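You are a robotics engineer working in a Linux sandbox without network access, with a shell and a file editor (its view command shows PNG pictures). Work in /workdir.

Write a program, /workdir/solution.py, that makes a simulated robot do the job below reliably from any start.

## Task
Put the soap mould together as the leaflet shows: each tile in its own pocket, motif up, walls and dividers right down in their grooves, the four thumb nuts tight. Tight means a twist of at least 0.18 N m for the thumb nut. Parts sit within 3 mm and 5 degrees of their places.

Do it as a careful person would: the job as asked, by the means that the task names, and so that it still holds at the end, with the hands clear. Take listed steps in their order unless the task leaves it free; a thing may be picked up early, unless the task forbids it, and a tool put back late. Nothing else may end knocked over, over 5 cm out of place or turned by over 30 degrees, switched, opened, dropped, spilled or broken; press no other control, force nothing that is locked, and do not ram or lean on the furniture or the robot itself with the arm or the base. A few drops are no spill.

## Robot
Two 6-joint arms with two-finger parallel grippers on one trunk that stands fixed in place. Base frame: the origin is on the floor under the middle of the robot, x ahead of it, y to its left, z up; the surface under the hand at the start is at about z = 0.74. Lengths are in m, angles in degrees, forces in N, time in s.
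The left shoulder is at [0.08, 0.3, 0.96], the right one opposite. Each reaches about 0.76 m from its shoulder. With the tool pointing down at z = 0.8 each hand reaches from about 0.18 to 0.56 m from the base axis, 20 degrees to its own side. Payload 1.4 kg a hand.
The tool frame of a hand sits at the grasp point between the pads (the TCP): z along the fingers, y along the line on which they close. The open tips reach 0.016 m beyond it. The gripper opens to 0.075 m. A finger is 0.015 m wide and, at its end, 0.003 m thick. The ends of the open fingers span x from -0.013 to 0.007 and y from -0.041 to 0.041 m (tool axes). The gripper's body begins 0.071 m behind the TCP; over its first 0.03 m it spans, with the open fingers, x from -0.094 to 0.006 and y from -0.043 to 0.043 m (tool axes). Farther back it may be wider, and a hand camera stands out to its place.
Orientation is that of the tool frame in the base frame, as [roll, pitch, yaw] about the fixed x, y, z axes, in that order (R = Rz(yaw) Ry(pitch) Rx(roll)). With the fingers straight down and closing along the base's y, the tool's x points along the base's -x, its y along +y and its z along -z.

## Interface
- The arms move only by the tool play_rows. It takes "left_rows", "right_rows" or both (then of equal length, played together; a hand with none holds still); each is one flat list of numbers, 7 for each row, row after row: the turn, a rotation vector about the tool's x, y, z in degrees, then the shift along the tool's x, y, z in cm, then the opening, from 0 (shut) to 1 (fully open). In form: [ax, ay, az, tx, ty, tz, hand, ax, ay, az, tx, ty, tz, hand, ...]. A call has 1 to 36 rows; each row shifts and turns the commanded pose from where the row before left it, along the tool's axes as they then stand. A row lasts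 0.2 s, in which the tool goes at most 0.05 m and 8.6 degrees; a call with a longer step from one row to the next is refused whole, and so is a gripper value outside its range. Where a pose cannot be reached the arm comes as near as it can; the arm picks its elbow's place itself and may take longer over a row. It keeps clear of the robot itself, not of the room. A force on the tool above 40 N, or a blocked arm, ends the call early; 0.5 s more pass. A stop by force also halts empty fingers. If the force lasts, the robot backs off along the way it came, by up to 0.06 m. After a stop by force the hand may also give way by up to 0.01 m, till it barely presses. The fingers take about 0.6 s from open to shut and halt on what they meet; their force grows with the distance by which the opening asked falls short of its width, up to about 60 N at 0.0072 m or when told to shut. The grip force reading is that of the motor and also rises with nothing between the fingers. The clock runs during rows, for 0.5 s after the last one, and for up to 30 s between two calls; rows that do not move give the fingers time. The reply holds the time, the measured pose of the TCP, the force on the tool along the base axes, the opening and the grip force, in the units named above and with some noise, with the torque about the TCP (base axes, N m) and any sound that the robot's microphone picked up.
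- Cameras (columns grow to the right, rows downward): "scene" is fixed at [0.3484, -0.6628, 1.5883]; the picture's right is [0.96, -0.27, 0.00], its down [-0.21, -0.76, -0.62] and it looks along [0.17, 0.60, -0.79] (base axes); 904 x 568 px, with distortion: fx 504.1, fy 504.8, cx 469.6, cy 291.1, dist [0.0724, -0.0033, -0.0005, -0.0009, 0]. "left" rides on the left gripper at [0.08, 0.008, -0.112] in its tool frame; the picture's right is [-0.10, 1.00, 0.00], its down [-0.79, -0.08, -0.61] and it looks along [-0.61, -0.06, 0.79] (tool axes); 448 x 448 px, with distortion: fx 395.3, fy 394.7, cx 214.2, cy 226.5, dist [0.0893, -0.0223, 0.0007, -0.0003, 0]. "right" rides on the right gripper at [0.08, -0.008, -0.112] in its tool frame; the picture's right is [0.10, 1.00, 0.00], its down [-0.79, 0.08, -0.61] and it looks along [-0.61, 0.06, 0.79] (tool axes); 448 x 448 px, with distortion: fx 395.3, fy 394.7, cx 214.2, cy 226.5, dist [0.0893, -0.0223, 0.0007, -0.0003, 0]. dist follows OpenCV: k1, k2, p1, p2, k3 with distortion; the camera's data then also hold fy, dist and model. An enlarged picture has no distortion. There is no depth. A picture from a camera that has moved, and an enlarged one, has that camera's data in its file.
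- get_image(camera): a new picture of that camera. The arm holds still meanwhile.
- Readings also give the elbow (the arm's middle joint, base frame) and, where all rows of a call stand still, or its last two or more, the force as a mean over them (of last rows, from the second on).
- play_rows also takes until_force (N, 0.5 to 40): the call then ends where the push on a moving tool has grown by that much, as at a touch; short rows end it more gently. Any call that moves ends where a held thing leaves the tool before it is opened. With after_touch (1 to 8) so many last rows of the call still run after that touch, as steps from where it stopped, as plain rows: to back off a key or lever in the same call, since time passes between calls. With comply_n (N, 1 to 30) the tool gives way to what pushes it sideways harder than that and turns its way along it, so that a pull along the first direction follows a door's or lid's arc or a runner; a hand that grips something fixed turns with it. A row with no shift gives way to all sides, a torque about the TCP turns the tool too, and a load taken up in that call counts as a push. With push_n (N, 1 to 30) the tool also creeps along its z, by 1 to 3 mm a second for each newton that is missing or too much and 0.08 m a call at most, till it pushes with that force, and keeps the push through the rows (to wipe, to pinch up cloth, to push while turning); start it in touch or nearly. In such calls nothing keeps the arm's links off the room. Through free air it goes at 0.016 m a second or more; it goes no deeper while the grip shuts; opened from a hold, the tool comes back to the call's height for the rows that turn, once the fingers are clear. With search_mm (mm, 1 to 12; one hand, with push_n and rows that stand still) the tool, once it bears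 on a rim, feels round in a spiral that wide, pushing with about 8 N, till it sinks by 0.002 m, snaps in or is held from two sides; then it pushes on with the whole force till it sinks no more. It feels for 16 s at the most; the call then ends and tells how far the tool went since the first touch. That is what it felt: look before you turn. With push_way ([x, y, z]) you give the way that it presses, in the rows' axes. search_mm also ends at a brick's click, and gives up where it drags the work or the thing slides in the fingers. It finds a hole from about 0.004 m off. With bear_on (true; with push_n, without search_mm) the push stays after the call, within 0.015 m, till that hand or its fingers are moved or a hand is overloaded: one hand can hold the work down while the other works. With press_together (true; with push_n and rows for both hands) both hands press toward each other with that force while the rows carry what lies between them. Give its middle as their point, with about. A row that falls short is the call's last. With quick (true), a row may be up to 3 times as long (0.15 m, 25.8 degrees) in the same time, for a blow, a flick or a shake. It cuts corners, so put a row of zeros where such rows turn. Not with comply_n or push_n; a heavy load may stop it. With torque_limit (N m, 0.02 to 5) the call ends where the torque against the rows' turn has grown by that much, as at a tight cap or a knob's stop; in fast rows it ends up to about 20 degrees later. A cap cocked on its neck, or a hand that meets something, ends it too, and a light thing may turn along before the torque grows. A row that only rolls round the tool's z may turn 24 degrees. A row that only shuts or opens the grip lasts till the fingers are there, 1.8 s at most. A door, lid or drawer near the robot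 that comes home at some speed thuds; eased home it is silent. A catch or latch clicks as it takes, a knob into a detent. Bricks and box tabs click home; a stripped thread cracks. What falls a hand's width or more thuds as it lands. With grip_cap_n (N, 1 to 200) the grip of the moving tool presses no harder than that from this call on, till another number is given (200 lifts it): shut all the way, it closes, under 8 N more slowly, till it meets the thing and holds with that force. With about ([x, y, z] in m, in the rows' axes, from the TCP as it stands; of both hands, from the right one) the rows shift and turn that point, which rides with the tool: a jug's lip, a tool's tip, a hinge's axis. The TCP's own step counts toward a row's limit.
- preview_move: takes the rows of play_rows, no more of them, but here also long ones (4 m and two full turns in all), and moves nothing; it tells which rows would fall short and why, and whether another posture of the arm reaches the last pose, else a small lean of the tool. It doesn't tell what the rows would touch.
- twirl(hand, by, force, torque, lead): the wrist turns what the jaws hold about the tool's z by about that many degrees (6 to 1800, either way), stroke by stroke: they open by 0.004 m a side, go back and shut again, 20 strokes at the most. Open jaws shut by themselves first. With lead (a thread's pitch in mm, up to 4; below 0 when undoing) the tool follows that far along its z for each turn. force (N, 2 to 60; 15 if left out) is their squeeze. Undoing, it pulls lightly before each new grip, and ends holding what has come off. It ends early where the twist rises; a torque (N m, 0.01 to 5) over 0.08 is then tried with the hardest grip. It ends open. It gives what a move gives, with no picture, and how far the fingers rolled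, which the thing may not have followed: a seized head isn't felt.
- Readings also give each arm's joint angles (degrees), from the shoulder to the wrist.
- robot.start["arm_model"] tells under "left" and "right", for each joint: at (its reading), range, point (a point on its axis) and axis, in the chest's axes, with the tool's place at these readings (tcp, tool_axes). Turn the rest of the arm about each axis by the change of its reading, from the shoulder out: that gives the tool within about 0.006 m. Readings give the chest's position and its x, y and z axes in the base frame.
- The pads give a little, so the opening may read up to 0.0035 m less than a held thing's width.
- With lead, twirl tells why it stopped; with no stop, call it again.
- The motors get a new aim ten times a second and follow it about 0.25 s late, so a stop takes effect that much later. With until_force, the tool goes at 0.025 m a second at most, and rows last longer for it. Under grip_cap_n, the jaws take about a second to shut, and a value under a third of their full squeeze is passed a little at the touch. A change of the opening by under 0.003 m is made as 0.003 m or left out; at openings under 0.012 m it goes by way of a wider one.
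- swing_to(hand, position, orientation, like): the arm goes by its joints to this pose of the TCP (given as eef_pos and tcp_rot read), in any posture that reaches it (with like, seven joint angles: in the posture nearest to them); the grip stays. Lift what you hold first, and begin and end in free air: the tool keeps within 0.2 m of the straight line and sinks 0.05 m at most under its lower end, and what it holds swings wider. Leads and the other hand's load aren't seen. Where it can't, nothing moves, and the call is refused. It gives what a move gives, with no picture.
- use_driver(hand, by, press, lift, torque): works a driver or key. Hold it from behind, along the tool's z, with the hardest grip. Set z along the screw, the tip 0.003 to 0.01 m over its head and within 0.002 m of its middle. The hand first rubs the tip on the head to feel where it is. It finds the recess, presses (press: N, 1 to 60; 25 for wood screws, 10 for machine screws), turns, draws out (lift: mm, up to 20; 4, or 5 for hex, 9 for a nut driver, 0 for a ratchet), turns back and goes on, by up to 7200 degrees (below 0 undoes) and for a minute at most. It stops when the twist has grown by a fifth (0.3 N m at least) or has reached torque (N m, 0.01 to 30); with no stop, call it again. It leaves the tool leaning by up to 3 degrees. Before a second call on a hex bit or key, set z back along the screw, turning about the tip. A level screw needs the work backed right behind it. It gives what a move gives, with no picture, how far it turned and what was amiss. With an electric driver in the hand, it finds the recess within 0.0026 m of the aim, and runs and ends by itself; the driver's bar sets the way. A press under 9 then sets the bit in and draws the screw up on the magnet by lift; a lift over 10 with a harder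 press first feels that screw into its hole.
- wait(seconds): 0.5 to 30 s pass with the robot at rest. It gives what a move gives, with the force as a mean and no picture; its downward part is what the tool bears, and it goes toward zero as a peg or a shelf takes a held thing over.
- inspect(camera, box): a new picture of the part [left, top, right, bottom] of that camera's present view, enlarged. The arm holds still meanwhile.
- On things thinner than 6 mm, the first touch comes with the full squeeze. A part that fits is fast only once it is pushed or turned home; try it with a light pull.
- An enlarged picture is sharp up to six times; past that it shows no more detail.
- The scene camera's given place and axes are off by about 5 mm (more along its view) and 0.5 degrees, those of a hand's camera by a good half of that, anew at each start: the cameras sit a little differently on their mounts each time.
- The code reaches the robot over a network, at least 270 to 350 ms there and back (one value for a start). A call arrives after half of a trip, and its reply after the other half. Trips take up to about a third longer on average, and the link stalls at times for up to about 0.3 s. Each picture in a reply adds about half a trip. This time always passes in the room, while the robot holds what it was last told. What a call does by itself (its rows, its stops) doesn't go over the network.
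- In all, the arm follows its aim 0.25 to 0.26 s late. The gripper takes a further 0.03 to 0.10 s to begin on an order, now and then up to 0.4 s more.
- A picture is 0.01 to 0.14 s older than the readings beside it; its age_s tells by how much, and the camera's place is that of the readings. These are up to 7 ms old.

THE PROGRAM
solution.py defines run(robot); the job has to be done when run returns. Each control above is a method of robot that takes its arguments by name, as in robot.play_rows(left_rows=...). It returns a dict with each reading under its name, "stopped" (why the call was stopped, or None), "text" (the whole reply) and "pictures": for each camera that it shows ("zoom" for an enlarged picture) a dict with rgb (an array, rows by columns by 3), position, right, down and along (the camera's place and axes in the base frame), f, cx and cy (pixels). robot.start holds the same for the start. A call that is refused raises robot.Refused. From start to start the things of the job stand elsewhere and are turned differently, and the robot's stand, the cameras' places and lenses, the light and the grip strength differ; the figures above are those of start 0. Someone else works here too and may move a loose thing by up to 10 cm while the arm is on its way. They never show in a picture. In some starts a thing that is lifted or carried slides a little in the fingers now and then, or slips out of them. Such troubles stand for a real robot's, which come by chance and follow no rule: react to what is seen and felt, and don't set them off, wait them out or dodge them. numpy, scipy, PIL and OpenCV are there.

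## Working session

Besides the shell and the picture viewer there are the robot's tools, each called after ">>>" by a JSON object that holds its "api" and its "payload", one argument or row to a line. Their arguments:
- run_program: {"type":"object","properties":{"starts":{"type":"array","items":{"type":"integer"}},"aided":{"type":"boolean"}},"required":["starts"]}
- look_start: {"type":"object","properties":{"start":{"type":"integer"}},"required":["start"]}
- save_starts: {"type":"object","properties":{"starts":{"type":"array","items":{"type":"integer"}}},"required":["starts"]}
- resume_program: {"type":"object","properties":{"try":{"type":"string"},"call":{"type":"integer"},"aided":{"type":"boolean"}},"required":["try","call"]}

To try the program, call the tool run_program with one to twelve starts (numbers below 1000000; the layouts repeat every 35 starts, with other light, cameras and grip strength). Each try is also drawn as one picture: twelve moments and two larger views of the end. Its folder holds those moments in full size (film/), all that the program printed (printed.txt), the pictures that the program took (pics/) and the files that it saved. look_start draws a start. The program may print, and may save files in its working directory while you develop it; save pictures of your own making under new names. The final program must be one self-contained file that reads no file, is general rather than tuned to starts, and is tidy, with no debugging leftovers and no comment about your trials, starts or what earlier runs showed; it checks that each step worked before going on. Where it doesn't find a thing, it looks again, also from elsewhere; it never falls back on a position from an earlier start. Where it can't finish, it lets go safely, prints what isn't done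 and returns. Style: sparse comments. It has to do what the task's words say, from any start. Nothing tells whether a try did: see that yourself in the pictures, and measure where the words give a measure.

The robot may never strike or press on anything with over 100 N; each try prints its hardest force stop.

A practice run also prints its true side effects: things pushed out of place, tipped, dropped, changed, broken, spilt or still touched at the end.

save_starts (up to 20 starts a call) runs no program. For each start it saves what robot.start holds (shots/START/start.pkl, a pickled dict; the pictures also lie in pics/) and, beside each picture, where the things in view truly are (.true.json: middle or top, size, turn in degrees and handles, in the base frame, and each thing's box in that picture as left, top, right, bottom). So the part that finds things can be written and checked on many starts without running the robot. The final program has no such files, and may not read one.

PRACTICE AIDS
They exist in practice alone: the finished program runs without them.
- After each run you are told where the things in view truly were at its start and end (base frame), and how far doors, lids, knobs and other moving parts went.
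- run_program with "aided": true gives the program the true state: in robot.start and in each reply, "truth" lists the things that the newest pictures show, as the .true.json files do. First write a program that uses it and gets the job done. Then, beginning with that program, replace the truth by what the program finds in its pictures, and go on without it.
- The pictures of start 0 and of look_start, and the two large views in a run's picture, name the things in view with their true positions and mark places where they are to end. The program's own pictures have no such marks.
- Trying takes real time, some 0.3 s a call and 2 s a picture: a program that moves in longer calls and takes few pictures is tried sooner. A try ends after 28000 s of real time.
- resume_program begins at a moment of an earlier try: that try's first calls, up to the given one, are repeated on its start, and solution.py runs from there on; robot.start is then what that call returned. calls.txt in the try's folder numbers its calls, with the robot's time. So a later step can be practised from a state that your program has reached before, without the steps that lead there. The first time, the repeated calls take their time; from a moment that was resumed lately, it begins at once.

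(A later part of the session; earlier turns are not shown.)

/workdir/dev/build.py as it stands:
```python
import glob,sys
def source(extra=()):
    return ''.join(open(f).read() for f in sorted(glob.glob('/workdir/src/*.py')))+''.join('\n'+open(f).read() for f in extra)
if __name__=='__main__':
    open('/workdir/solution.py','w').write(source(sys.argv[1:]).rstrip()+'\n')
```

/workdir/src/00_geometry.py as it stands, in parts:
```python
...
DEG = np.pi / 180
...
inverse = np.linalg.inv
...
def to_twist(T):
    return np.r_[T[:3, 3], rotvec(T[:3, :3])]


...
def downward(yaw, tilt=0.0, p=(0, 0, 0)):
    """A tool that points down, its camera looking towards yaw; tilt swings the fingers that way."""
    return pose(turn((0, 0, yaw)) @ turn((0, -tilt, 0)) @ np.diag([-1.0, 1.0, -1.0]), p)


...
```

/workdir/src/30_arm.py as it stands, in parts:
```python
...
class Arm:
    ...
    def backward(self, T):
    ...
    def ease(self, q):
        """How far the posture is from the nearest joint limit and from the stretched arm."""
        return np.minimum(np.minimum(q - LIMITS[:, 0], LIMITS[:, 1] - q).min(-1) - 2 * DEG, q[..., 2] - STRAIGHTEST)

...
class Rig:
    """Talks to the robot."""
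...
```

```bash
cd /workdir && cat src/40_plan.py src/60_job.py
```

```text
# ---------------------------------------------------------------- planning

def grid(*ranges, step):
    axes = [np.linspace(a, b, int(np.ceil((b - a) / step)) + 1) for a, b in ranges]
    return np.array(list(itertools.product(*axes)))


def hull_points(box, step, margin):
    points = grid(*box, step=step)
    points = points[(abs(points[:, :, None] - np.array(box)) < 1e-9).any((1, 2))]
    return np.c_[points, np.full(len(points), margin)]


def gripper_points():
    """Points on a finger and on the rest of the hand, each with the room that it needs."""
    finger = []
    for z in np.r_[15.5:0:-3, -2:-61:-5.5] * MM:
        back, front, thick = (np.interp(-z, -FINGER[:, 0], FINGER[:, i]) for i in (1, 2, 3))
        room = np.interp(z, (-0.04, 0, 0.012), (0.003, 0.001, 0.0005))
        finger += [(x, y, z, room) for x, y in grid((back, front), (0, thick), step=0.0065) if y in (0, thick) or x in (back, front)]
    body = [hull_points([(-0.095, 0.006), (-0.048, 0.048), (-0.1, -0.06)], 0.014, 0.008),
            hull_points([(0.073, 0.097), (-0.02, 0.02), (-0.133, -0.109)], 0.013, 0.008),
            [(x, 0, -0.132, 0.012) for x in (0.0, 0.02, 0.04, 0.06)],
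            [(-0.044, 0, z, 0.045) for z in (-0.12, -0.15, -0.18, -0.21)]]
    return np.array(finger), np.vstack(body)


FINGER_POINTS, BODY_POINTS = gripper_points()
PART_POINTS = {kind: hull_points(np.c_[s.boxes[:, :, 0].min(0), s.boxes[:, :, 1].max(0)], 0.007 if kind != 'base' else 0.02, 0)
               for kind, s in SHAPES.items()}


def hand_points(opening, held=None):
    finger = FINGER_POINTS + (0, opening / 2, 0, 0)
    clouds = [finger, finger * (1, -1, 1, 1), BODY_POINTS]
    if held:
        clouds.append(np.c_[apply(held.T, PART_POINTS[held.kind][:, :3]), PART_POINTS[held.kind][:, 3]])
    return np.vstack(clouds)


def box_distance(points, boxes):
    d = np.maximum(boxes[:, :, 0] - points[:, None], points[:, None] - boxes[:, :, 1])
    return (np.linalg.norm(np.maximum(d, 0), axis=2) + np.minimum(d.max(2), 0)).min(1)


def clearance(T, cloud, things, enough=0.012, table=True):
    """The least room to spare between the points of a cloud at this pose and the things, or the table."""
    points, need = apply(T, cloud[:, :3]), cloud[:, 3]
    height = points[:, 2] - need - TABLE
    least = min(enough, height.min()) if table else enough
    points, need = points[height < 0.11], need[height < 0.11]
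    for thing in things if len(points) else ():
        W, boxes = thing.world, thing.shape.boxes
        local = (points - W[:3, 3]) @ W[:3, :3]
        near = box_distance(local, np.c_[boxes[:, :, 0].min(0), boxes[:, :, 1].max(0)][None]) - need < least
        if near.any():
            least = min(least, (box_distance(local[near], boxes) - need[near]).min())
    return least


def raised(T, height):
    return shift(z=height) @ T


def route(arm, goal, things):
    """Postures that lead to the goal over everything, the arm leaning back to lift its hand."""
    cloud = hand_points(max(arm.asked, arm.opening), arm.held)
    ends = [clearance(arm.truly(q), cloud, things) for q in (arm.q, goal)]

    def lifted(q, height):
        while arm.truly(q)[2, 3] < height and q[1] > -20 * DEG:
            q = np.minimum(q + np.array([0, -1, 0, 1, 0, 0]) * DEG, LIMITS[:, 1] - 3 * DEG)
        return q

    best = None
    for height in (0, 0.84, 0.88, 0.92, 0.97):
        way = [arm.q, lifted(arm.q, height), lifted(goal, height), goal]
        fine = np.vstack([np.linspace(a, b, int(abs(b - a) @ (0.5, 0.5, 0.4, 0.3, 0.3, 0.2) / 0.012) + 2) for a, b in zip(way, way[1:])])
        poses = arm.truly(fine)
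        room = np.inf
        for T in poses:
            allowed = [end + 0.25 * gap(T, E)[0] - 0.002 for end, E in zip(ends, poses[[0, -1]])]
            room = min(room, clearance(T, cloud, things, 0.02) - min(0.015, *allowed))
            if best and room < best[0]:
                break
        if not best or room > best[0]:
            best = room, [q for q, last in zip(way[1:], way) if abs(q - last).max() > 1e-6]
        if room >= 0:
            break
    return best[1]


# For each kind: heights of the fingertips over its underside, places along it, and how far the tool may lean across it.
GRIPS = {'tile': ((7,), (0, 8, 16), 0), 'long wall': ((29,), (0, 14, 45, 60), 12), 'end wall': ((31,), (0, 15, 30), 12),
         'long divider': ((33,), (0, 14, 45), 4), 'cross divider': ((33,), (18, 32, 45), 4), 'bar': ((2,), (0, 15, 30, 50), 0)}
# How far a part travels straight down into its place.
ENTRY = {'tile': 0.004, 'long wall': 0.075, 'end wall': 0.05, 'long divider': 0.05, 'cross divider': 0.05, 'bar': 0.025,
         'nut': 0.0}
HOVER = 0.03


def tip_pose(yaw, tilt, point):
    """The tool's pose with the middle of the fingertips over a point, and their lowest corner at its height."""
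    T = downward(yaw, tilt)
    tips = apply(T, [(-0.005, 0, 0.0155), (0.0065, 0, 0.0155)])
    T[:3, 3] = np.array(point) - np.r_[tips.mean(0)[:2], tips[:, 2].min()]
    return T


def grasps_of(kind):
    """Poses of the tool in the part's frame, and how bad each is."""
    if kind == 'nut':
        return np.array([downward(a * DEG, 0, (0, 0, 0.019)) for a in range(0, 360, 10)]), np.zeros(36)
    heights, places, _ = GRIPS[kind]
    options = list(itertools.product((0, np.pi), range(-25, 46, 5), heights, {*places, *(-p for p in places)}))
    poses = [tip_pose(yaw, tilt * DEG, (place * MM, 0, height * MM)) for yaw, tilt, height, place in options]
    scale = 12 if kind == 'tile' else 25
    return np.array(poses), np.array([((tilt - 5) / 20) ** 2 + (place / scale) ** 2 for _, tilt, _, place in options])


GRASPS = {kind: grasps_of(kind) for kind in ENTRY}


def strain(arm, poses, rise):
    """How awkward it is for the arm to be at these poses and that much above them."""
    q = arm.solve(np.array([poses, raised(poses, rise)]))
    ease = arm.ease(q).min(0)
    return np.where(ease > 0, (np.maximum(20 * DEG - ease, 0) / (10 * DEG)) ** 2 + ((q[0, :, 4] - np.pi / 2) / 0.9) ** 2, np.inf)


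class Plan:
    def __init__(self, arm, grasp, lean, opening, goal, cost):
        self.arm, self.grasp, self.lean, self.opening, self.goal, self.cost = arm, grasp, lean, opening, goal, cost

    def pick(self, part):
        return leaning(part.world, self.grasp, self.lean)


def leaning(W, grasps, lean):
    top = shift(z=0.04)
    return W @ top @ pose(turn((lean, 0, 0))) @ inverse(top) @ grasps


def plan(arm, part, goals, things, at=None, entry=None):
    """The best way to take a part and put it at one of the goals, or None."""
    grasps, cost = GRASPS[part.kind]
    others = [t for t in things if t is not part]
    lying = Thing(part.kind, part.world if at is None else at)
    width, most = part.shape.size[1], GRIPS.get(part.kind, (0, 0, 0))[2]
    entry = ENTRY[part.kind] if entry is None else entry
    leans = np.linspace(-most, most, 5 if most else 1) * DEG
    picking = np.array([strain(arm, leaning(lying.world, grasps, a), HOVER) + (a / (4 * DEG)) ** 2 for a in leans])
    total = np.array([cost + picking.min(0) + strain(arm, goal @ grasps, entry + 0.008) for goal in goals])
    best, takes = None, {}

    def take(g):
        T = leaning(lying.world, grasps[g], leans[picking[:, g].argmin()])
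        options = []
        for spare in (0.018, 0.011, 0.006):
            opening = min(width + spare, WIDEST)
            if clearance(T, hand_points(opening + 0.02), [lying], table=False) < 0.001 or clearance(T, hand_points(opening), []) < 0:
                break
            options.append((min(clearance(T, hand_points(opening), others, table=False), spare / 2 - 0.0005), opening))
            if options[-1][0] > 0.005:
                break
        return max(options, default=(-1, 0))

    for k, g in zip(*np.unravel_index(np.argsort(total, None), total.shape)):
        if total[k, g] >= (best.cost if best else np.inf):
            break
        if g not in takes:
            takes[g] = take(g)
        room, opening = takes[g]
        if room < 0.0003:
            continue
        there = clearance(goals[k] @ grasps[g], hand_points(width + 0.003), others, table=False)
        value = total[k, g] + (max(0.005 - room, 0) / 0.002) ** 2 + (max(0.003 - there, 0) / 0.0015) ** 2
        if there > 0 and (not best or value < best.cost):
            best = Plan(arm, grasps[g], leans[picking[:, g].argmin()], opening, goals[k], value)
    return best


def slot(x, y, z, *yaws):
    return [flat(x * MM, y * MM, z * MM, yaw * DEG) for yaw in yaws]


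# The leaflet's steps: for each place in the base's frame, what goes there and the poses that it may have.
STEPS = [
    [(colour, 'tile', slot(x, y, PLATE - POCKET_DEPTH, 90, -90)) for colour, (x, y) in POCKETS.items() if x == 0],
    [(colour, 'tile', slot(x, y, PLATE - POCKET_DEPTH, 90, -90)) for colour, (x, y) in POCKETS.items() if x != 0],
    [('long wall', 'long wall', slot(0, y, PLATE, 180 * (y > 0))) for y in (83.5, -83.5)],
    [('end wall', 'end wall', slot(x, 0, PLATE, np.sign(x) * 90)) for x in (89, -89)],
    [('long divider', 'long divider', slot(0, 0, PLATE, 0, 180))],
    [('cross divider', 'cross divider', slot(x, 0, PLATE, 90, -90)) for x in (28.5, -28.5)],
    [('bar', 'bar', slot(x, 0, PLATE + 50, 90, -90)) for x in (104, -104)],
    [('nut', 'nut', slot(x, y, STUD_TOP, 0)) for x, y in STUDS],
]


# ---------------------------------------------------------------- the job

class Job:
    def __init__(self, robot):
        self.rig = Rig(robot)
        self.things, self.placed, self.base = [], [], None

    def around(self, *but):
        return [t for t in self.things if t not in but and all(t is not arm.held for arm in self.rig.arms)]

    def swing(self, arm, T, opening=None):
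        goal = arm.solve(T) if np.ndim(T) == 2 else T
        if arm.ease(goal) < -6 * DEG:
            raise Trouble(f'the {arm.name} arm cannot reach there')
        if opening is not None:
            arm.asked = opening
        way = route(arm, goal, self.around())
        if way:
            self.rig.follow({arm: self.rig.rows_through(arm, way)})
        arm.fix = np.eye(4)
        arm.take(arm.read)

    def park(self, arm):
        rest = np.array([-40, 12, 0, 0, 90, 0]) * DEG + np.array([0, 0, 92, 76, 0, 0]) * DEG
        if abs(arm.q - rest).max() > 5 * DEG:
            self.swing(arm, rest)

    def use(self, arm):
        self.park(self.rig.other(arm))

    def find_mount(self, arm, pictures):
        views = [View(p, arm.camera) for p in pictures]
        fingers = Thing('fingers', np.eye(4), parent=arm.tool)
        fit = Fit(views, [fingers], {arm.camera: spread(3, 0.25)}, spacing=3).search(count=6000).search(count=300).refine()
        if fit.support()[0] < 0.55:
            fit.undo()

    def viewpoints(self, arm, count=1500):
        """Postures from which the hand's camera sees the base."""
        sight = unit(arm.camera.T[:3, 2] - 0.2 * arm.camera.T[:3, 1])
        poses = []
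        for _ in range(count):
            T = downward(RNG.uniform(-np.pi, np.pi), RNG.uniform(-20, 35) * DEG) @ pose(turn((RNG.uniform(-0.3, 0.3), 0, 0)))
            target = apply(self.base.world, (*RNG.uniform(-0.04, 0.04, 2), 0.016))
            T[:3, 3] = target - T[:3, :3] @ (arm.camera.T[:3, 3] + sight * RNG.uniform(0.22, 0.44))
            low = apply(T, [(0, 0, 0.016), (0.1, 0, -0.11), (-0.096, 0, -0.047)])[:, 2].min()
            if low > TABLE + 0.135 and T[0, 3] > 0.24 and T[1, 3] * arm.side > -0.15 and (T[:3, :3] @ sight)[2] < -0.55:
                poses.append(T)
        postures = arm.solve(poses)
        return postures[arm.ease(postures) > 4 * DEG]

    def calibrate(self, arm):
        self.use(arm)
        postures = self.viewpoints(arm)[:150]
        for _ in range(16):
            if len(arm.sightings) >= 6:
                return
            if len(arm.sightings) < 2:
                steepness = -(arm.truly(postures) @ arm.camera.T)[:, 2, 2]
                worth = steepness + 0.1 * RNG.random(len(postures))
            else:
                worth = np.linalg.slogdet(arm.camera_doubt(postures))[1] - 0.3 * abs(postures - arm.q).max(1)
            self.swing(arm, postures[worth.argmax()], WIDEST)
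            postures = np.delete(postures, worth.argmax(), 0)
            view = self.rig.look(arm)
            view.camera = Node(arm.camera.world)
            doubt = np.linalg.cholesky(arm.camera_doubt(arm.q))
            fit = Fit([view], [self.base], {view.camera: doubt}, self.around())
            fit.search(count=20000 if len(arm.sightings) < 3 else 4000).search(count=300).refine()
            support, points = fit.support()
            if support > 0.68 and points > 60:
                arm.learn(view.camera.T, fit.error(view.camera))
        if len(arm.sightings) < 4:
            raise Trouble(f'the {arm.name} camera does not make out the base')

    def sight(self, arm, part, reach=5):
        """Fits the things on the table to a new picture from this hand; tells whether the part is there."""
        view = self.rig.look(arm)
        near = [t for t in self.around() if t is part or t.parent is None and gap(t.world, part.world)[0] < 0.13]
        priors = {t: on_table(reach, 0.6 * reach) if t is part else on_table(3, 1.5) for t in near}
        priors[arm.tool] = spread(1.5, 0.3)
        fit = Fit([view], near, priors, self.around())
        fit.search([part, arm.tool], [part])
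        for t in near:
            if t is not part:
                fit.search([t], [t], 500)
        support, points = fit.refine().support(part)
        if support < 0.55 or points < 12:
            fit.undo()
            return False
        arm.keep_fix()
        return True

    def pick(self, way, part):
        arm, rig = way.arm, self.rig
        self.use(arm)
        self.swing(arm, raised(way.pick(part), HOVER), way.opening)
        for reach in (5, 2, 2):
            if not self.sight(arm, part, reach):
                raise Trouble(f'the {part.name} is not where it was')
            hover = raised(way.pick(part), HOVER)
            if gap(arm.tool.T, hover)[0] < 0.003:
                break
            rig.move(arm, hover)
        T = way.pick(part)
        rig.settle(arm, raised(T, part.shape.size[2] - (T[2, 3] - part.world[2, 3] - 0.019)), 0.001, tries=2)
        rig.move(arm, T, step=0.012)
        rig.settle(arm, T, 0.0012, tries=2)
        rig.grip({arm: 0})
        if not -0.004 < arm.opening - part.shape.size[1] < 0.002:
            raise Trouble(f'the fingers missed the {part.name}')
        part.attach(arm.tool)
        across = part.T[:3, 1] * np.sign(part.T[1, 1])
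        part.T = pose(turn(np.cross(across, (0, 1, 0)))) @ part.T
        part.T[1, 3] -= (part.T @ np.r_[0, 0, part.shape.size[2] / 2, 1])[1]
        arm.held = part
        rig.move(arm, raised(T, HOVER), step=0.015)

    def sight_held(self, arm, wide):
        """Fits the part in the hand, and the mould under it, to a new picture."""
        part, mould = arm.held, [self.base] + self.placed
        view = self.rig.look(arm)
        k = 1 if wide else 0.35
        priors = {part: spread((3 * k, 0.4, 2 * k), (0.5, 2.5 * k, 0.4)), self.base: on_table(4 * k, 1.5 * k), arm.tool: spread(1.5 * k, 0.3 * k)}
        priors.update({t: on_table(0.4, 0.15) for t in self.placed})
        fit = Fit([view], [part] + mould, priors, self.around())
        fit.search([part], [part], 2000).search([self.base, arm.tool], mould, 3000).refine()
        arm.keep_fix()
        return fit

    def place(self, arm, where):
        rig, part = self.rig, arm.held
        entry = ENTRY[part.kind]
        tool_at = lambda height: raised(self.base.world @ where @ inverse(part.T), height)
        self.swing(arm, tool_at(entry + (0.016 if part.kind == 'tile' else 0.01)))
        self.sight_held(arm, True)
        rig.settle(arm, tool_at(entry + 0.003), 0.001, 0.07, 2)
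        self.sight_held(arm, False)
        rig.settle(arm, tool_at(entry + 0.002), 0.0005, 0.07, 4)
        self.insert(arm, tool_at(0))
        rig.grip({arm: part.shape.size[1] + 0.004})
        arm.held = None
        part.parent, part.T = self.base, where.copy()
        self.placed.append(part)
        rig.move(arm, raised(arm.tool.T, HOVER), step=0.015)

    def press(self, arm, poses, force=4, **options):
        """Lets the tool creep straight down while it goes through these poses."""
        path = list(arm.forward(arm.solve(poses + [raised(poses[-1], -0.01)])))
        way = arm.read[:3, :3].T @ unit(path.pop()[:3, 3] - path[-1][:3, 3])
        if 'search_mm' in options:
            path = [arm.read] * 3
        return self.rig.play({arm: path}, push_n=force, push_way=way.tolist(), **options)

    def insert(self, arm, home):
        rig, part = self.rig, arm.held
        lever = part.shape.size[0] / 2
        stuck = 0
        for _ in range(16):
            left = arm.tool.T[2, 3] - home[2, 3]
            centre = raised(home, left)
            middle = (centre @ part.T)[:3, 3]
            size = min(0.0012 * stuck, 0.004)
            poses = [shift(size * np.cos(k), size * np.sin(k)) @ about(middle, UP * 0.5 * size / lever * np.sin(0.6 * k)) @ centre
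                     for k in np.arange(12) * np.pi / 3 + RNG.uniform(0, 6)] + [centre]
            if stuck == 1 and SEARCH:
                self.press(arm, [centre], 6, search_mm=3)
            else:
                self.press(arm, poses if stuck else poses[:7])
            now = arm.tool.T[2, 3] - home[2, 3]
            say('   insert', part.name, 'stuck', stuck, 'left %.1f' % (now * 1e3), tw(inverse(home @ part.T) @ part.world).round(1))
            if now < 0.002:
                return
            stuck = stuck + 1 if left - now < 0.004 else 0
        raise Trouble(f'the {part.name} does not go home')
```

```bash
cd /workdir && cat dev/debug.py dev/t1.py dev/core.py dev/s0.py dev/layouts.py dev/p2.py dev/sheet.py; ls pics | head -50; ls runs; cat shots/0/pics/*scene*.true.json | head -c 2500
```

```text
# ======== development only
import pickle, time, os, traceback
np.set_printoptions(precision=2, suppress=True, linewidth=170)
DBG = dict(calls=0, fits=0, t0=time.time())
def say(*a): print(f"[{DBG['calls']} {time.time()-DBG['t0']:.0f}s]", *a, flush=True)
def tw(T): return to_twist(T)*[1e3,1e3,1e3,57.3,57.3,57.3]
class Tap:
    def __init__(s, robot): s._r=robot; s.start=robot.start; s.Refused=robot.Refused; s.truth={}
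    def __getattr__(s, name):
        def call(**k):
            r=getattr(s._r,name)(**k); DBG['calls']+=1
            if r.get('stopped'): say('STOPPED',name,r['stopped'])
            if name not in('play_rows','get_image','inspect') or 'search_mm' in k or 'sound' in r['text'] or 'hear' in r['text']: say(name,'TEXT',[l for l in r['text'].split('\n') if not l.startswith(('left_','right_','chest','truth'))][:4])
            if 'truth' in r: DBG['truth']=r['truth']
            return r
        return call
def overlay(view,edges):
    im=view.rgb[...,::-1].copy()
    for e in edges:
        if e.view is not view: continue
        for u,c,o in zip(e.uv,e.clear,e.offset):
            x,y=np.round(u).astype(int)
            if x>=0 and y>=0: im[y:y+2,x:x+2]=(255,0,255) if c>.2 and abs(o)<1 else (255,255,0)
    return im
_refine=Fit.refine
def refine(self,*a,**k):
    _refine(self,*a,**k)
    import sys
    who=sys._getframe(1).f_code.co_name
    if who in DBG.get('quiet',()): return self
    DBG['fits']+=1; os.makedirs('fits',exist_ok=True)
    cv2.imwrite(f"fits/{DBG['calls']:04d}_{who}.jpg",np.hstack([cv2.resize(overlay(v,self.edges),None,fx=448/v.rgb.shape[0],fy=448/v.rgb.shape[0]) for v in self.views]))
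    moved={n:tw(inverse(self.start[n])@n.T) for n in self.priors}
    main=[t for t in self.things if t in self.priors and (t.parent is None or not isinstance(t.parent,Thing))][:3]
    say(' fit',who,'%.2f/%d'%self.support(),'|'.join(f"{t.name} %.2f/%d {moved[t].round(1)}"%self.support(t) for t in main),*[moved[n].round(1) for n in moved if not isinstance(n,Thing)])
    return self
Fit.refine=refine
_play=Rig.play
def play(self,paths,**o):
    r=_play(self,paths,**o)
    if 'push_n' in o or DBG.get('verbose'):
        for arm,p in paths.items(): say('  play',arm.name,len(p),'pos',arm.tool.T[:3,3]*1e3,'off',(arm.read[:3,3]-p[-1][:3,3])*1e3,(rotvec(arm.read[:3,:3]@p[-1][:3,:3].T)/DEG).round(1),'F',self.reply[arm.name+'_ft_force'],'w %.1f'%(arm.opening*1e3))
    return r
Rig.play=play
def truth_things(truth):
    out=[]
    for t in truth:
        n=t['name']; kind={'mould base':'base','clamp bar':'bar','thumb nut':'nut'}.get(n,'tile' if 'tile' in n else n)
        out.append(Thing(kind,flat(*t['centre'][:2],t['foot_top_z'][0],(t['yaw']+90*(kind=='tile'))*DEG),n.split()[0] if kind=='tile' else kind))
    return out
def checkpoint(job):
    r=job.rig.robot; job.rig.robot=None; rep=job.rig.reply; job.rig.reply=None
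    os.makedirs('ck',exist_ok=True); open(f"ck/{DBG['calls']}.pkl",'wb').write(dumps(job)); job.rig.robot=r; job.rig.reply=rep; say('checkpoint')
import io
class _P(pickle.Pickler):
    def persistent_id(s,o):
        if isinstance(o,type) and o.__name__ in globals() and globals()[o.__name__] is o: return ('c',o.__name__)
        if isinstance(o,Shape): return ('s',[k for k,v in SHAPES.items() if v is o][0])
    def reducer_override(s,o):
        if not isinstance(o,type) and type(o).__name__ in globals() and globals()[type(o).__name__] is type(o) and hasattr(o,'__dict__'):
            import copyreg; return copyreg._reconstructor,(type(o),object,None),o.__dict__
        return NotImplemented
class _U(pickle.Unpickler):
    def persistent_load(s,p): return globals()[p[1]] if p[0]=='c' else SHAPES[p[1]]
def dumps(o): b=io.BytesIO(); _P(b).dump(o); return b.getvalue()
def restore(path,robot):
    job=_U(open(path,'rb')).load(); job.rig.robot=robot; DBG['calls']=int(os.path.basename(path)[:-4])
    if robot is not None and 'left_eef_pos' in robot.start: job.rig.update(robot.start)
    return job
SEARCH=True
def run(robot):
    robot=Tap(robot); job=Job(robot); rig=job.rig
    job.things=truth_things(robot.start['truth']); job.base=job.things[0]
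    D=[t for t in job.things if 'divider' in t.kind]; T=D[0].T.copy(); T[:3,3]=np.mean([d.T[:3,3] for d in D],0)-(0,0,.006); job.things.append(Thing('rack',T))
    for arm in rig.arms:
        job.find_mount(arm,[robot.start['pictures'][arm.name]])
    for arm in rig.arms: job.calibrate(arm)
    job.park(rig.right)
    checkpoint(job)
    for step in STEPS[:7]:
        for name,kind,slots in step:
            arm=rig.right if kind in('tile','bar') else rig.left
            t0=time.time()
            ways=[(plan(arm,p,[job.base.world@s for s in slots],job.things),p) for p in job.things if p.name==name and p not in job.placed]
            ways=[w for w in ways if w[0]]
            if not ways: say('no plan',name); continue
            way,part=min(ways,key=lambda w:w[0].cost)
            say('PLAN',name,'cost %.1f'%way.cost,'grasp',way.grasp[:3,3]*1e3,'tilt %.0f'%(np.arcsin(way.grasp[0,2])/DEG),'open',way.opening,'%.1fs'%(time.time()-t0))
            where=inverse(job.base.world)@way.goal
            try: job.pick(way,part); job.place(arm,where); checkpoint(job)
            except Trouble as e: say('TROUBLE',e); return
    job.park(rig.left); job.park(rig.right)
import sys,pickle,time,glob,json; sys.path.insert(0,'/workdir/dev')
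for _f in sorted(glob.glob('/workdir/src/*.py')): exec(compile(open(_f).read(),_f,'exec'))
from sheet import sheet
np.set_printoptions(precision=3,suppress=True,linewidth=170)
def overlay(view,edges,k=1):
    im=view.rgb[...,::-1].copy(); im[view.free==0]=im[view.free==0]//2+np.uint8([40,0,0])
    im=cv2.resize(im,None,fx=k,fy=k,interpolation=cv2.INTER_CUBIC)
    for e in edges:
        if e.view is not view: continue
        if not hasattr(e,'clear'): e.locate({}).measure(1.5)
        for u,c,o in zip(e.uv,e.clear,e.offset):
            x,y=np.round((u+.5)*k-.5).astype(int)
            im[max(y,0):max(y+2,0),max(x,0):max(x+2,0)]=(255,0,255) if c>.2 and abs(o)<1 else (255,255,0)
    return im
def truth_things(truth,rack=True):
    out=[]
    for t in truth:
        n=t['name']; kind={'mould base':'base','clamp bar':'bar','thumb nut':'nut'}.get(n,'tile' if 'tile' in n else n)
        out.append(Thing(kind,flat(*t['centre'][:2],t['foot_top_z'][0],(t['yaw']+90*(kind=='tile'))*DEG),n.split()[0] if kind=='tile' else kind))
    D=[t for t in out if 'divider' in t.kind]
    if rack and len(D)==3:
        T=D[0].T.copy(); T[:3,3]=np.mean([d.T[:3,3] for d in D],0)-(0,0,.006); out.append(Thing('rack',T))
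    return out
def tw(T): return to_twist(T)*[1e3,1e3,1e3,57.3,57.3,57.3]
from core import *
from layouts import things as tt
def start(s): return pickle.load(open(f'/workdir/shots/{s}/start.pkl','rb'))
def ray(p,u):
    K=np.array([[p['f'],0,p['cx']],[0,p.get('fy',p['f']),p['cy']],[0,0,1]]); x=cv2.undistortPoints(np.array([[u]],float),K,np.array(p['dist']))[0,0]
    C=camera_pose(p); return C[:3,3],unit(C[:3,:3]@np.r_[x,1])
def rectify(v,z,x0=.1,x1=.9,y0=-.75,y1=.65,k=500):
    X,Y=np.meshgrid(x1-np.arange(int((x1-x0)*k))/k,y1-np.arange(int((y1-y0)*k))/k,indexing='ij')
    uv=v.project(np.stack([X,Y,0*X+z],-1)).astype(np.float32); return cv2.remap(v.rgb[...,::-1],uv[...,0],uv[...,1],cv2.INTER_LINEAR)
if __name__=='__main__':
    A=np.zeros((3,3));b=np.zeros(3)
    for s,u in ((24,(619,465)),(19,(593,511)),(0,(297,541))):
        o,d=ray(start(s)['pictures']['scene'],u); print([ (o+d*(z-o[2])/d[2]).round(3) for z in (.87,.893)])
    ims=[]
    for s in range(35):
        p=start(s)['pictures']['scene']; im=rectify(View(p,Node(camera_pose(p))),.745,.1,.6,-.35,.35,420)
        for x in (.2,.3,.4): cv2.line(im,(0,int((.6-x)*420)),(12,int((.6-x)*420)),(0,255,255)); cv2.line(im,(280,int((.6-x)*420)),(294,int((.6-x)*420)),(0,255,255))
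        cv2.putText(im,str(s),(4,14),0,.5,(0,255,255)); ims.append(im)
    sheet(ims,'../pics/s.png',6,210)
import json,pickle,numpy as np,cv2
def things(s):
    t=json.load(open(f'/workdir/shots/{s}/pics/000_scene.true.json'))['things']
    for c in ['left','right']:
        for x in json.load(open(f'/workdir/shots/{s}/pics/000_{c}.true.json'))['things']:
            if not any(y['name']==x['name'] and y['centre']==x['centre'] for y in t): t.append(x)
    return t
if __name__=='__main__':
    S=230
    W=np.full((9*190,4*400,3),255,np.uint8)
    for s in range(35):
        ox,oy=(s%4)*400,(s//4)*190
        def P(p): return (int(ox+200-p[1]*S),int(oy+205-p[0]*S))
        for sg in (1,-1):
            pts=[P((0.06+0.52*np.cos(a),sg*0.3+0.52*np.sin(a))) for a in np.linspace(-1.4,1.4,30)]
            cv2.polylines(W,[np.array(pts)],False,(200,200,255))
        for x in things(s):
            a=np.radians(x['yaw']);R=np.array([[np.cos(a),-np.sin(a)],[np.sin(a),np.cos(a)]])
            c=np.array([[1,1],[1,-1],[-1,-1],[-1,1]])*np.array(x['size'][:2])/2@R.T+x['centre'][:2]
            cv2.polylines(W,[np.array([P(p) for p in c])],True,(0,0,0))
            if x['name']=='mould base': cv2.circle(W,P(R@[0,-0.1]+x['centre'][:2]),3,(0,0,255),-1)
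        cv2.putText(W,str(s),(ox+10,oy+30),0,0.7,(255,0,0))
    cv2.imwrite('/workdir/pics/layouts.png',W)
    st={}
    for s in range(35):
        for x in things(s):
            c=x['centre']; st.setdefault(x['name'],[]).append([c[0],c[1],np.hypot(c[0]-.06,c[1]-.3),np.hypot(c[0]-.06,c[1]+.3),x['yaw']%180])
    for k,v in st.items():
        v=np.array(v); print(k,len(v),v.min(0).round(2),v.max(0).round(2))
from core import *
from layouts import things as tt
L,R=Arm('left'),Arm('right')
for s in map(int,sys.argv[1:]):
    T=truth_things(tt(s)); base=T[0]; placed=[]; out=[]
    for step in STEPS[:7]:
        for name,kind,slots in step:
            arm=R if kind in('tile','bar') else L
            ways=[(plan(arm,p,[base.world@s for s in slots],T),p) for p in T if p.name==name and p not in placed]; ways=[w for w in ways if w[0]]
            if not ways: out.append('--'); continue
            way,part=min(ways,key=lambda w:w[0].cost); part.T=way.goal; placed.append(part); out.append('%2.0f'%way.cost)
    print(s,base.T[:2,3],round(yaw_of(base.T)/DEG),' '.join(out))
import sys,cv2,numpy as np
def sheet(ims,out,cols=3,h=448):
    ims=[cv2.resize(i,(int(i.shape[1]*h/i.shape[0]),h),interpolation=cv2.INTER_AREA if i.shape[0]>h else cv2.INTER_CUBIC) for i in ims]
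    w=max(i.shape[1] for i in ims); rows=(len(ims)+cols-1)//cols
    W=np.zeros((rows*h,cols*w,3),np.uint8)
    for k,i in enumerate(ims): W[k//cols*h:k//cols*h+h,k%cols*w:k%cols*w+i.shape[1]]=i
    cv2.imwrite(out,W)
if __name__=='__main__':
    cols,h=int(sys.argv[1]),int(sys.argv[2])
    ims=[]
    for f in sys.argv[3:]:
        i=cv2.imread(f); cv2.putText(i,f.split('/')[-1][:-4],(4,14),0,.45,(0,255,255)); ims.append(i)
    sheet(ims,'/workdir/pics/s.png',cols,h)
layouts.png
s.png
sheet0.png
sheet1.png
sheet2.png
003_start1
004_start1
005_start0
006_start0
007_start0
007_start11
008_start0
009_start0
010_start12
011_start0
011_start11
012_start0
013_start0
013_start11
013_start14
014_start14
014_start24
014_start30
014_start7
{"time_s": 0.0, "things": [{"name": "mould base", "centre": [0.473, 0.01, 0.786], "size": [0.26, 0.2, 0.091], "yaw": -91.0, "tilt": 0, "foot_top_z": [0.74, 0.831], "box": [386, 210, 506, 342]}, {"name": "pink motif tile", "centre": [0.427, -0.271, 0.747], "size": [0.05, 0.07, 0.014], "yaw": -91.0, "tilt": 0, "foot_top_z": [0.74, 0.754], "box": [432, 385, 477, 423]}, {"name": "yellow motif tile", "centre": [0.348, -0.412, 0.747], "size": [0.05, 0.07, 0.014], "yaw": 116.0, "tilt": 0, "foot_top_z": [0.74, 0.754], "box": [401, 469, 456, 528]}, {"name": "teal motif tile", "centre": [0.441, -0.185, 0.747], "size": [0.05, 0.07, 0.014], "yaw": 20.0, "tilt": 0, "foot_top_z": [0.74, 0.754], "box": [429, 340, 472, 383]}, {"name": "purple motif tile", "centre": [0.351, -0.167, 0.747], "size": [0.05, 0.07, 0.014], "yaw": -99.0, "tilt": 0, "foot_top_z": [0.74, 0.754], "box": [382, 349, 421, 380]}, {"name": "orange motif tile", "centre": [0.467, -0.384, 0.747], "size": [0.05, 0.07, 0.014], "yaw": -172.0, "tilt": 0, "foot_top_z": [0.74, 0.754], "box": [473, 434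, 518, 488]}, {"name": "blue motif tile", "centre": [0.33, -0.288, 0.747], "size": [0.05, 0.07, 0.014], "yaw": -3.0, "tilt": 0, "foot_top_z": [0.74, 0.754], "box": [385, 404, 420, 451]}, {"name": "long wall", "centre": [0.342, 0.332, 0.765], "size": [0.244, 0.018, 0.05], "yaw": -92.0, "tilt": 0, "foot_top_z": [0.74, 0.79], "box": [348, 151, 370, 226]}, {"name": "end wall", "centre": [0.45, 0.329, 0.765], "size": [0.157, 0.012, 0.05], "yaw": 86.0, "tilt": 0, "foot_top_z": [0.74, 0.79], "box": [396, 151, 410, 210]}, {"name": "cross divider", "centre": [0.592, 0.322, 0.771], "size": [0.155, 0.005, 0.05], "yaw": -95.0, "tilt": 0, "foot_top_z": [0.746, 0.796], "box": [453, 142, 466, 198]}, {"name": "clamp bar", "centre": [0.564, -0.263, 0.745], "size": [0.196, 0.034, 0.01], "yaw": -89.0, "tilt": 0, "foot_top_z": [0.74, 0.75], "box": [500, 335, 556, 435]}, {"name": "long wall", "centre": [0.399, 0.298, 0.765], "size": [0.244, 0.018, 0.05], "yaw": 87.0, "tilt": 0, "foot_top_z": [0.74, 0.79], "box": [374, 152, 396, 235]}, {"name": "end wall", "centre": [0.494, 0.348, 0.765], "size": [0.157, 0.012, 0.05], "yaw": -97.0, "tilt": 0, "foot_top_z": [0.74, 0.79], "box": [413, 144, 424, 201]}, {"name": "cross divider", "centre": [0.632, 0.319, 0.771], "size": [0.155, 0.005, 0.05], "yaw": -95.0, "tilt": 0, "foot_top_z": [0.746, 0.796], "box": [469, 141, 483, 196]}, {"name": "clamp bar", "centre": [0.672, -0.072, 0.745], "size": [0.1
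```

View /workdir/pics/layouts.png

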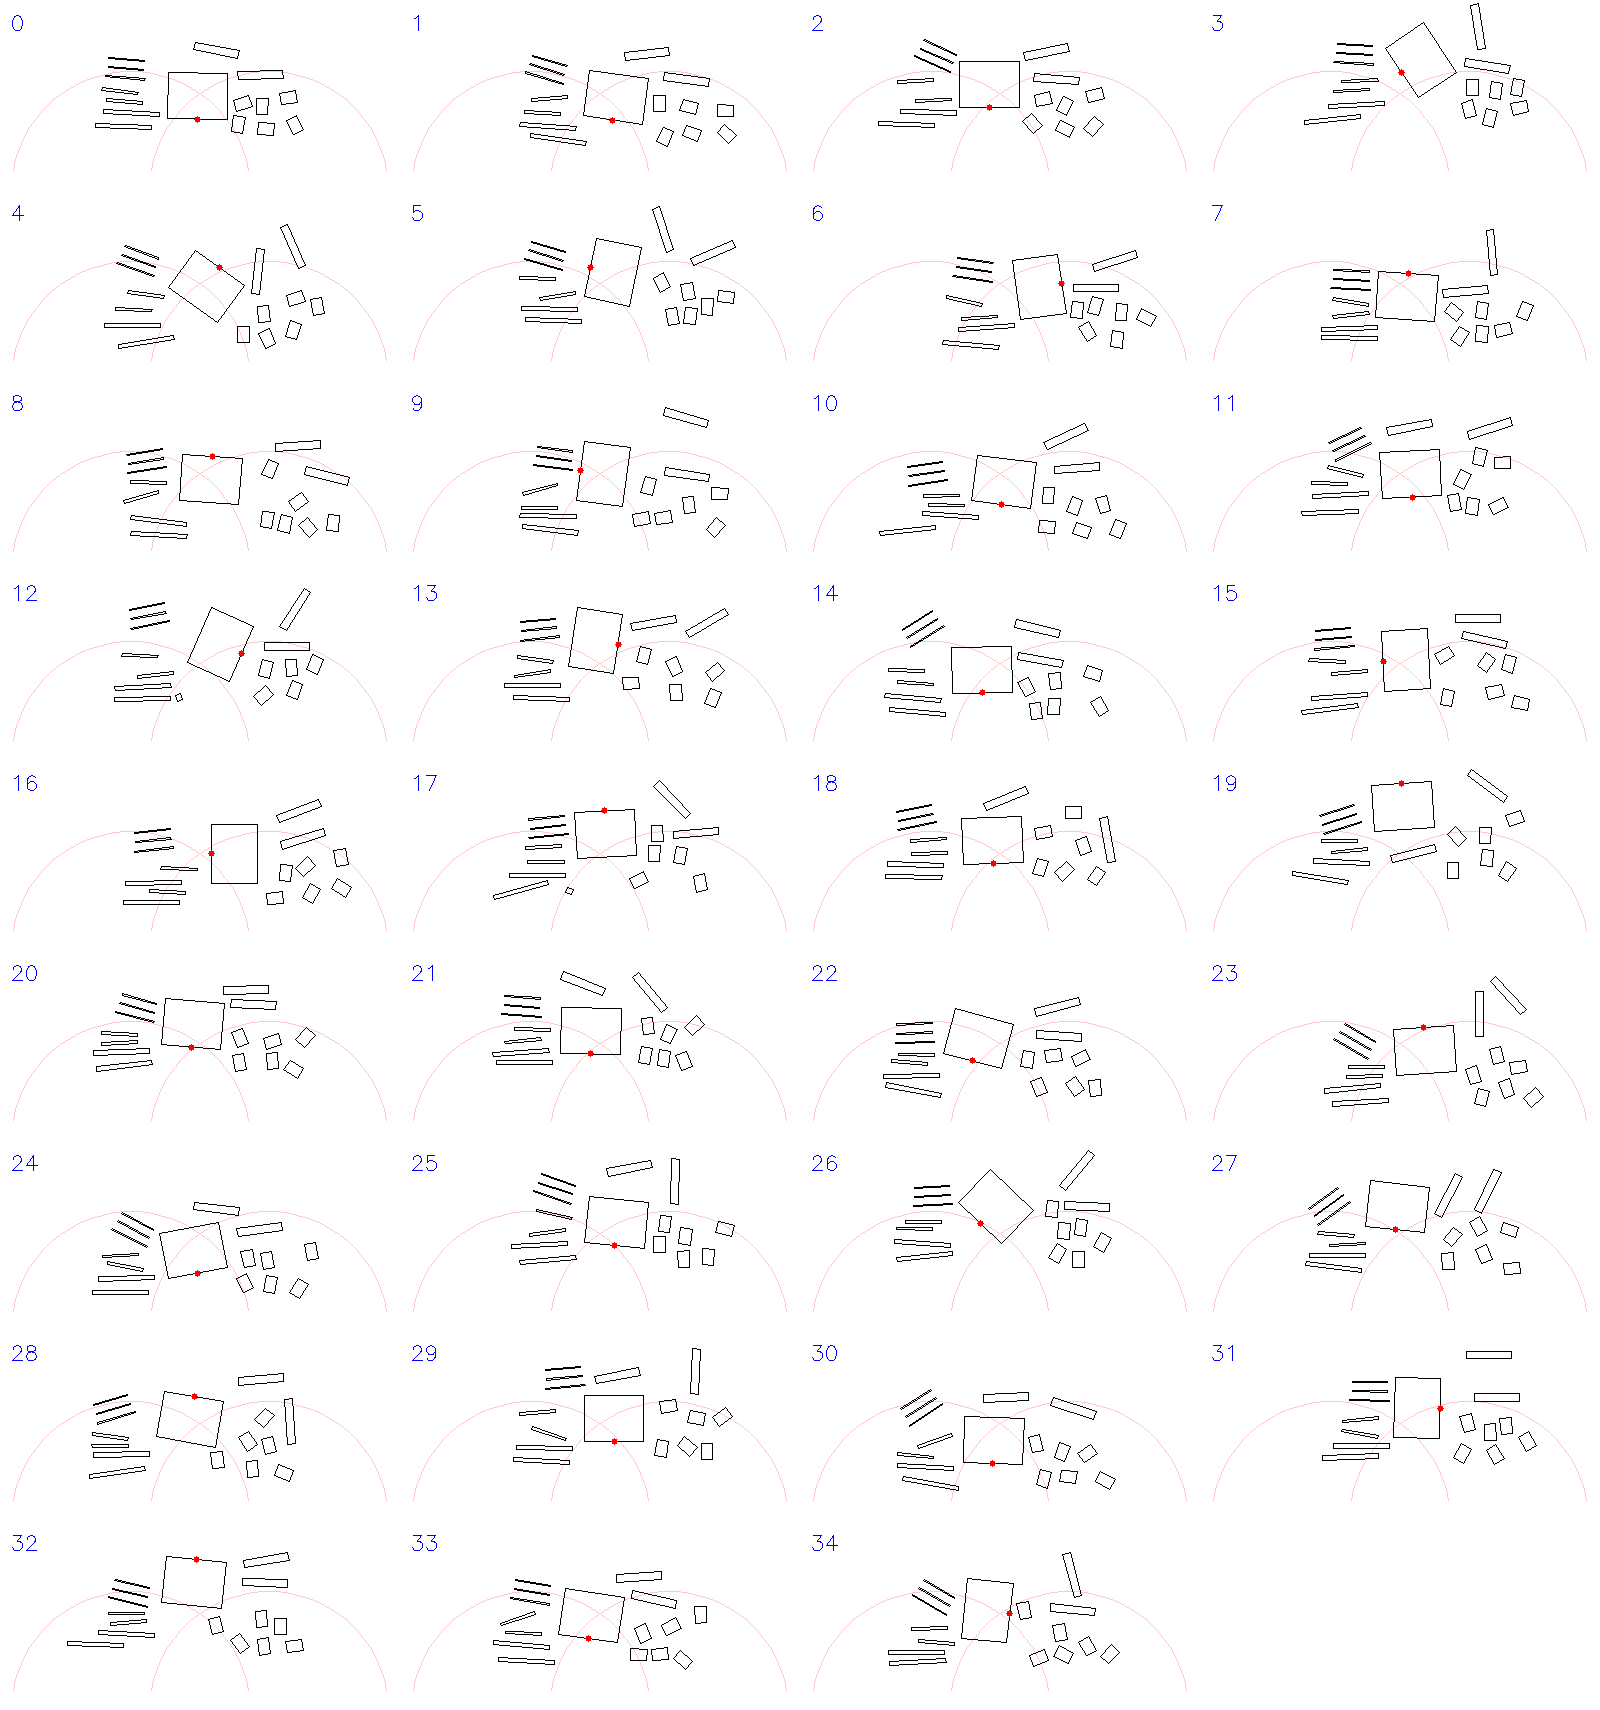

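View /workdir/start0/pics/000_scene.png

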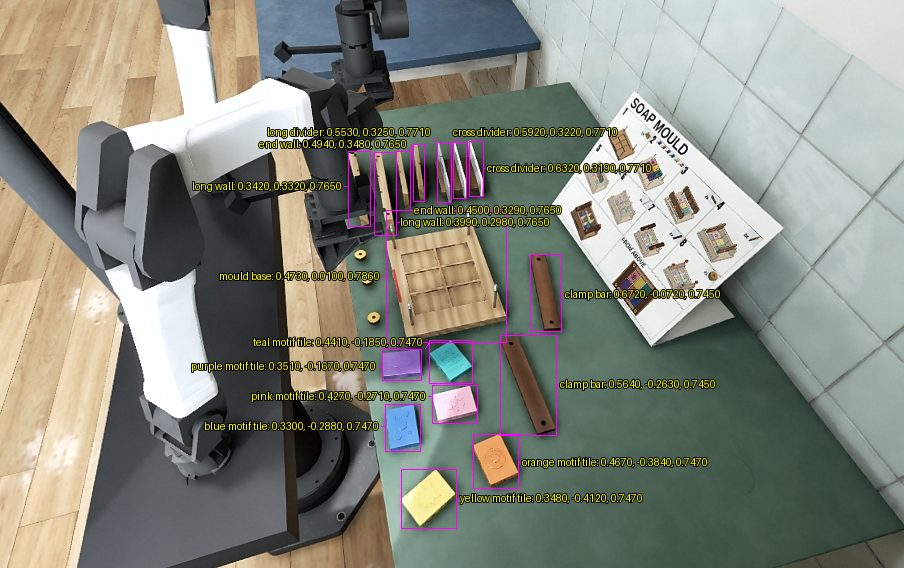

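```bash
cd /workdir && cat > dev/t3.py <<'EOF'
def run(robot):
    rig=Rig(robot); arm=rig.right
    import re
    first=True
    for y in (-0.3,-0.12):
      for z in (0.765,0.83,0.93):
        out=[]
        for yaw,tilt in ((0,0),(0,30),(0,-25),(60,0),(90,0),(-90,0),(110,0),(110,25),(-110,-25)):
            az=np.arctan2(y+0.3,0.2)
            poses=[downward(az+yaw*DEG,tilt*DEG,(x,y,z)) for x in np.arange(0.40,0.15,-0.01)]
            ps=[arm.read]+poses
            st=np.array([to_twist(inverse(a)@b) for a,b in zip(ps,ps[1:])])
            rows=np.c_[st[:,3:]/DEG,st[:,:3]*100,np.ones(len(st))].ravel().tolist()
            try: r=robot.preview_move(right_rows=rows)
            except robot.Refused as e: out.append(str(e)[:60]); continue
            t=r['text']
            if first: print(t[:900]); first=False
            ok=arm.ease(arm.backward(np.array(poses)))>-2*DEG
            print(y,z,yaw,tilt,'ik ok till %.2f'%(0.41-0.01*np.argmin(np.r_[ok,False])),t[:170].replace('\n',' '))
EOF
python dev/build.py dev/t3.py
```

```text
(no output)
```

>>> {"api": "run_program", "payload": {
  "starts": [7]
}}

```text
start 7: the program ran to its end; ended at 19 s after 54 calls; force stops 0; side effects: none; picture: runs/015_start7/film.png
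truly, at the start (base frame, m): mould base middle [0.427, -0.029, 0.786], turned 86.0 degrees; pink motif tile middle [0.367, -0.356, 0.747], turned -97.0 degrees; yellow motif tile middle [0.283, -0.449, 0.747], turned 12.0 degrees; teal motif tile middle [0.362, -0.235, 0.747], turned 142.0 degrees; purple motif tile middle [0.256, -0.26, 0.747], turned 57.0 degrees; orange motif tile middle [0.365, -0.543, 0.747], turned -110.0 degrees; blue motif tile middle [0.266, -0.356, 0.747], turned -93.0 degrees; long wall middle [0.248, 0.221, 0.765], turned -91.0 degrees; end wall middle [0.347, 0.213, 0.765], turned 96.0 degrees; cross divider middle [0.501, 0.212, 0.771], turned -93.0 degrees; clamp bar middle [0.45, -0.286, 0.745], turned -85.0 degrees; long wall middle [0.29, 0.22, 0.765], turned 92.0 degrees; end wall middle [0.404, 0.215, 0.765], turned -100.0 degrees; cross divider middle [0.541, 0.21, 0.771], turned -93.0 degrees; clamp bar middle [0.62, -0.4, 0.745], turned 5.0 degrees; long divider middle [0.461, 0.214, 0.771], turned -93.0 degrees
truly, at the end (base frame, m): mould base middle [0.427, -0.029, 0.786], turned 86.0 degrees; pink motif tile middle [0.367, -0.356, 0.747], turned -97.0 degrees; yellow motif tile middle [0.283, -0.449, 0.747], turned 12.0 degrees; teal motif tile middle [0.362, -0.235, 0.747], turned 142.0 degrees; purple motif tile middle [0.256, -0.26, 0.747], turned 57.0 degrees; orange motif tile middle [0.365, -0.543, 0.747], turned -110.0 degrees; blue motif tile middle [0.266, -0.356, 0.747], turned -93.0 degrees; long wall middle [0.248, 0.221, 0.765], turned -91.0 degrees; end wall middle [0.347, 0.213, 0.765], turned 96.0 degrees; cross divider middle [0.501, 0.212, 0.771], turned -93.0 degrees; clamp bar middle [0.45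, -0.286, 0.745], turned -85.0 degrees; long wall middle [0.29, 0.22, 0.765], turned 92.0 degrees; end wall middle [0.404, 0.215, 0.765], turned -100.0 degrees; cross divider middle [0.541, 0.21, 0.771], turned -93.0 degrees; clamp bar middle [0.62, -0.4, 0.745], turned 5.0 degrees; long divider middle [0.461, 0.214, 0.771], turned -93.0 degrees
ort by 0.013 m and 0.0 degrees; no clear posture reaches the last pose fro
-0.12 0.83 0 30 ik ok till 0.16 right hand would fall short: row 20, 21, 22, 23, 24, 25 (row 20: the arm would meet the robot's body; short by 0.008 m and 0.0 degrees; no clear posture reaches the last 
-0.12 0.83 0 -25 ik ok till 0.41 right hand would fall short: row 1, 2, 3, 22, 23, 24, 25 (row 1: joint 4 at its end (1 is at the shoulder); short by 0.041 m and 8.0 degrees; no clear posture reaches the
-0.12 0.83 60 0 ik ok till 0.16 right hand would fall short: row 19, 20, 21, 22, 23, 24, 25 (row 19: the arm would meet the robot's body; short by 0.004 m and 0.0 degrees; no clear posture reaches the l
-0.12 0.83 90 0 ik ok till 0.16 right hand would fall short: row 19, 20, 21, 22, 23, 24, 25 (row 19: the arm would meet the robot's body; short by 0.012 m and 0.0 degrees; no clear posture reaches the l
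-0.12 0.83 -90 0 ik ok till 0.16 right hand would fall short: row 21, 22, 23, 24, 25 (row 21: the arm would meet the robot's body; short by 0.006 m and 0.0 degrees; no clear posture reaches the last pose
-0.12 0.83 110 0 ik ok till 0.41 right hand would fall short: row 19, 20, 21, 22, 23, 24, 25 (row 19: the arm would meet the robot's body; short by 0.008 m and 0.0 degrees; no clear posture reaches the l
-0.12 0.83 110 25 ik ok till 0.41 right hand would fall short: row 1, 2, 3, 4, 5, 6, 7, 8, 9, 10, 11, 12, 13, 14, 21, 22, 23, 24, 25 (row 1: joint 6 at its end (1 is at the shoulder); short by 0.018 m and
-0.12 0.83 -110 -25 ik ok till 0.16 right hand would fall short: row 21, 22, 23, 24, 25 (row 21: the arm would meet the robot's body; short by 0.01 m and 0.0 degrees; no clear posture reaches the last pose 
-0.12 0.93 0 0 ik ok till 0.16 every row is in reach
-0.12 0.93 0 30 ik ok till 0.16 every row is in reach
-0.12 0.93 0 -25 ik ok till 0.41 right hand would fall short: row 1, 2, 3, 4, 5, 6, 7, 8, 9, 10, 11, 12, 13, 14, 15 (row 1: joint 4 at its end (1 is at the shoulder); short by 0.139 m and 37.0 degrees; a
-0.12 0.93 60 0 ik ok till 0.16 every row is in reach
-0.12 0.93 90 0 ik ok till 0.16 every row is in reach
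-0.12 0.93 -90 0 ik ok till 0.16 every row is in reach
-0.12 0.93 110 0 ik ok till 0.41 every row is in reach
-0.12 0.93 110 25 ik ok till 0.41 right hand would fall short: row 1, 2, 3, 4, 5, 6, 7, 8, 9, 10, 11, 12, 13, 14 (row 1: joint 4, 6 at its end (1 is at the shoulder); short by 0.013 m and 10.0 degrees; an
-0.12 0.93 -110 -25 ik ok till 0.16 every row is in reach
```

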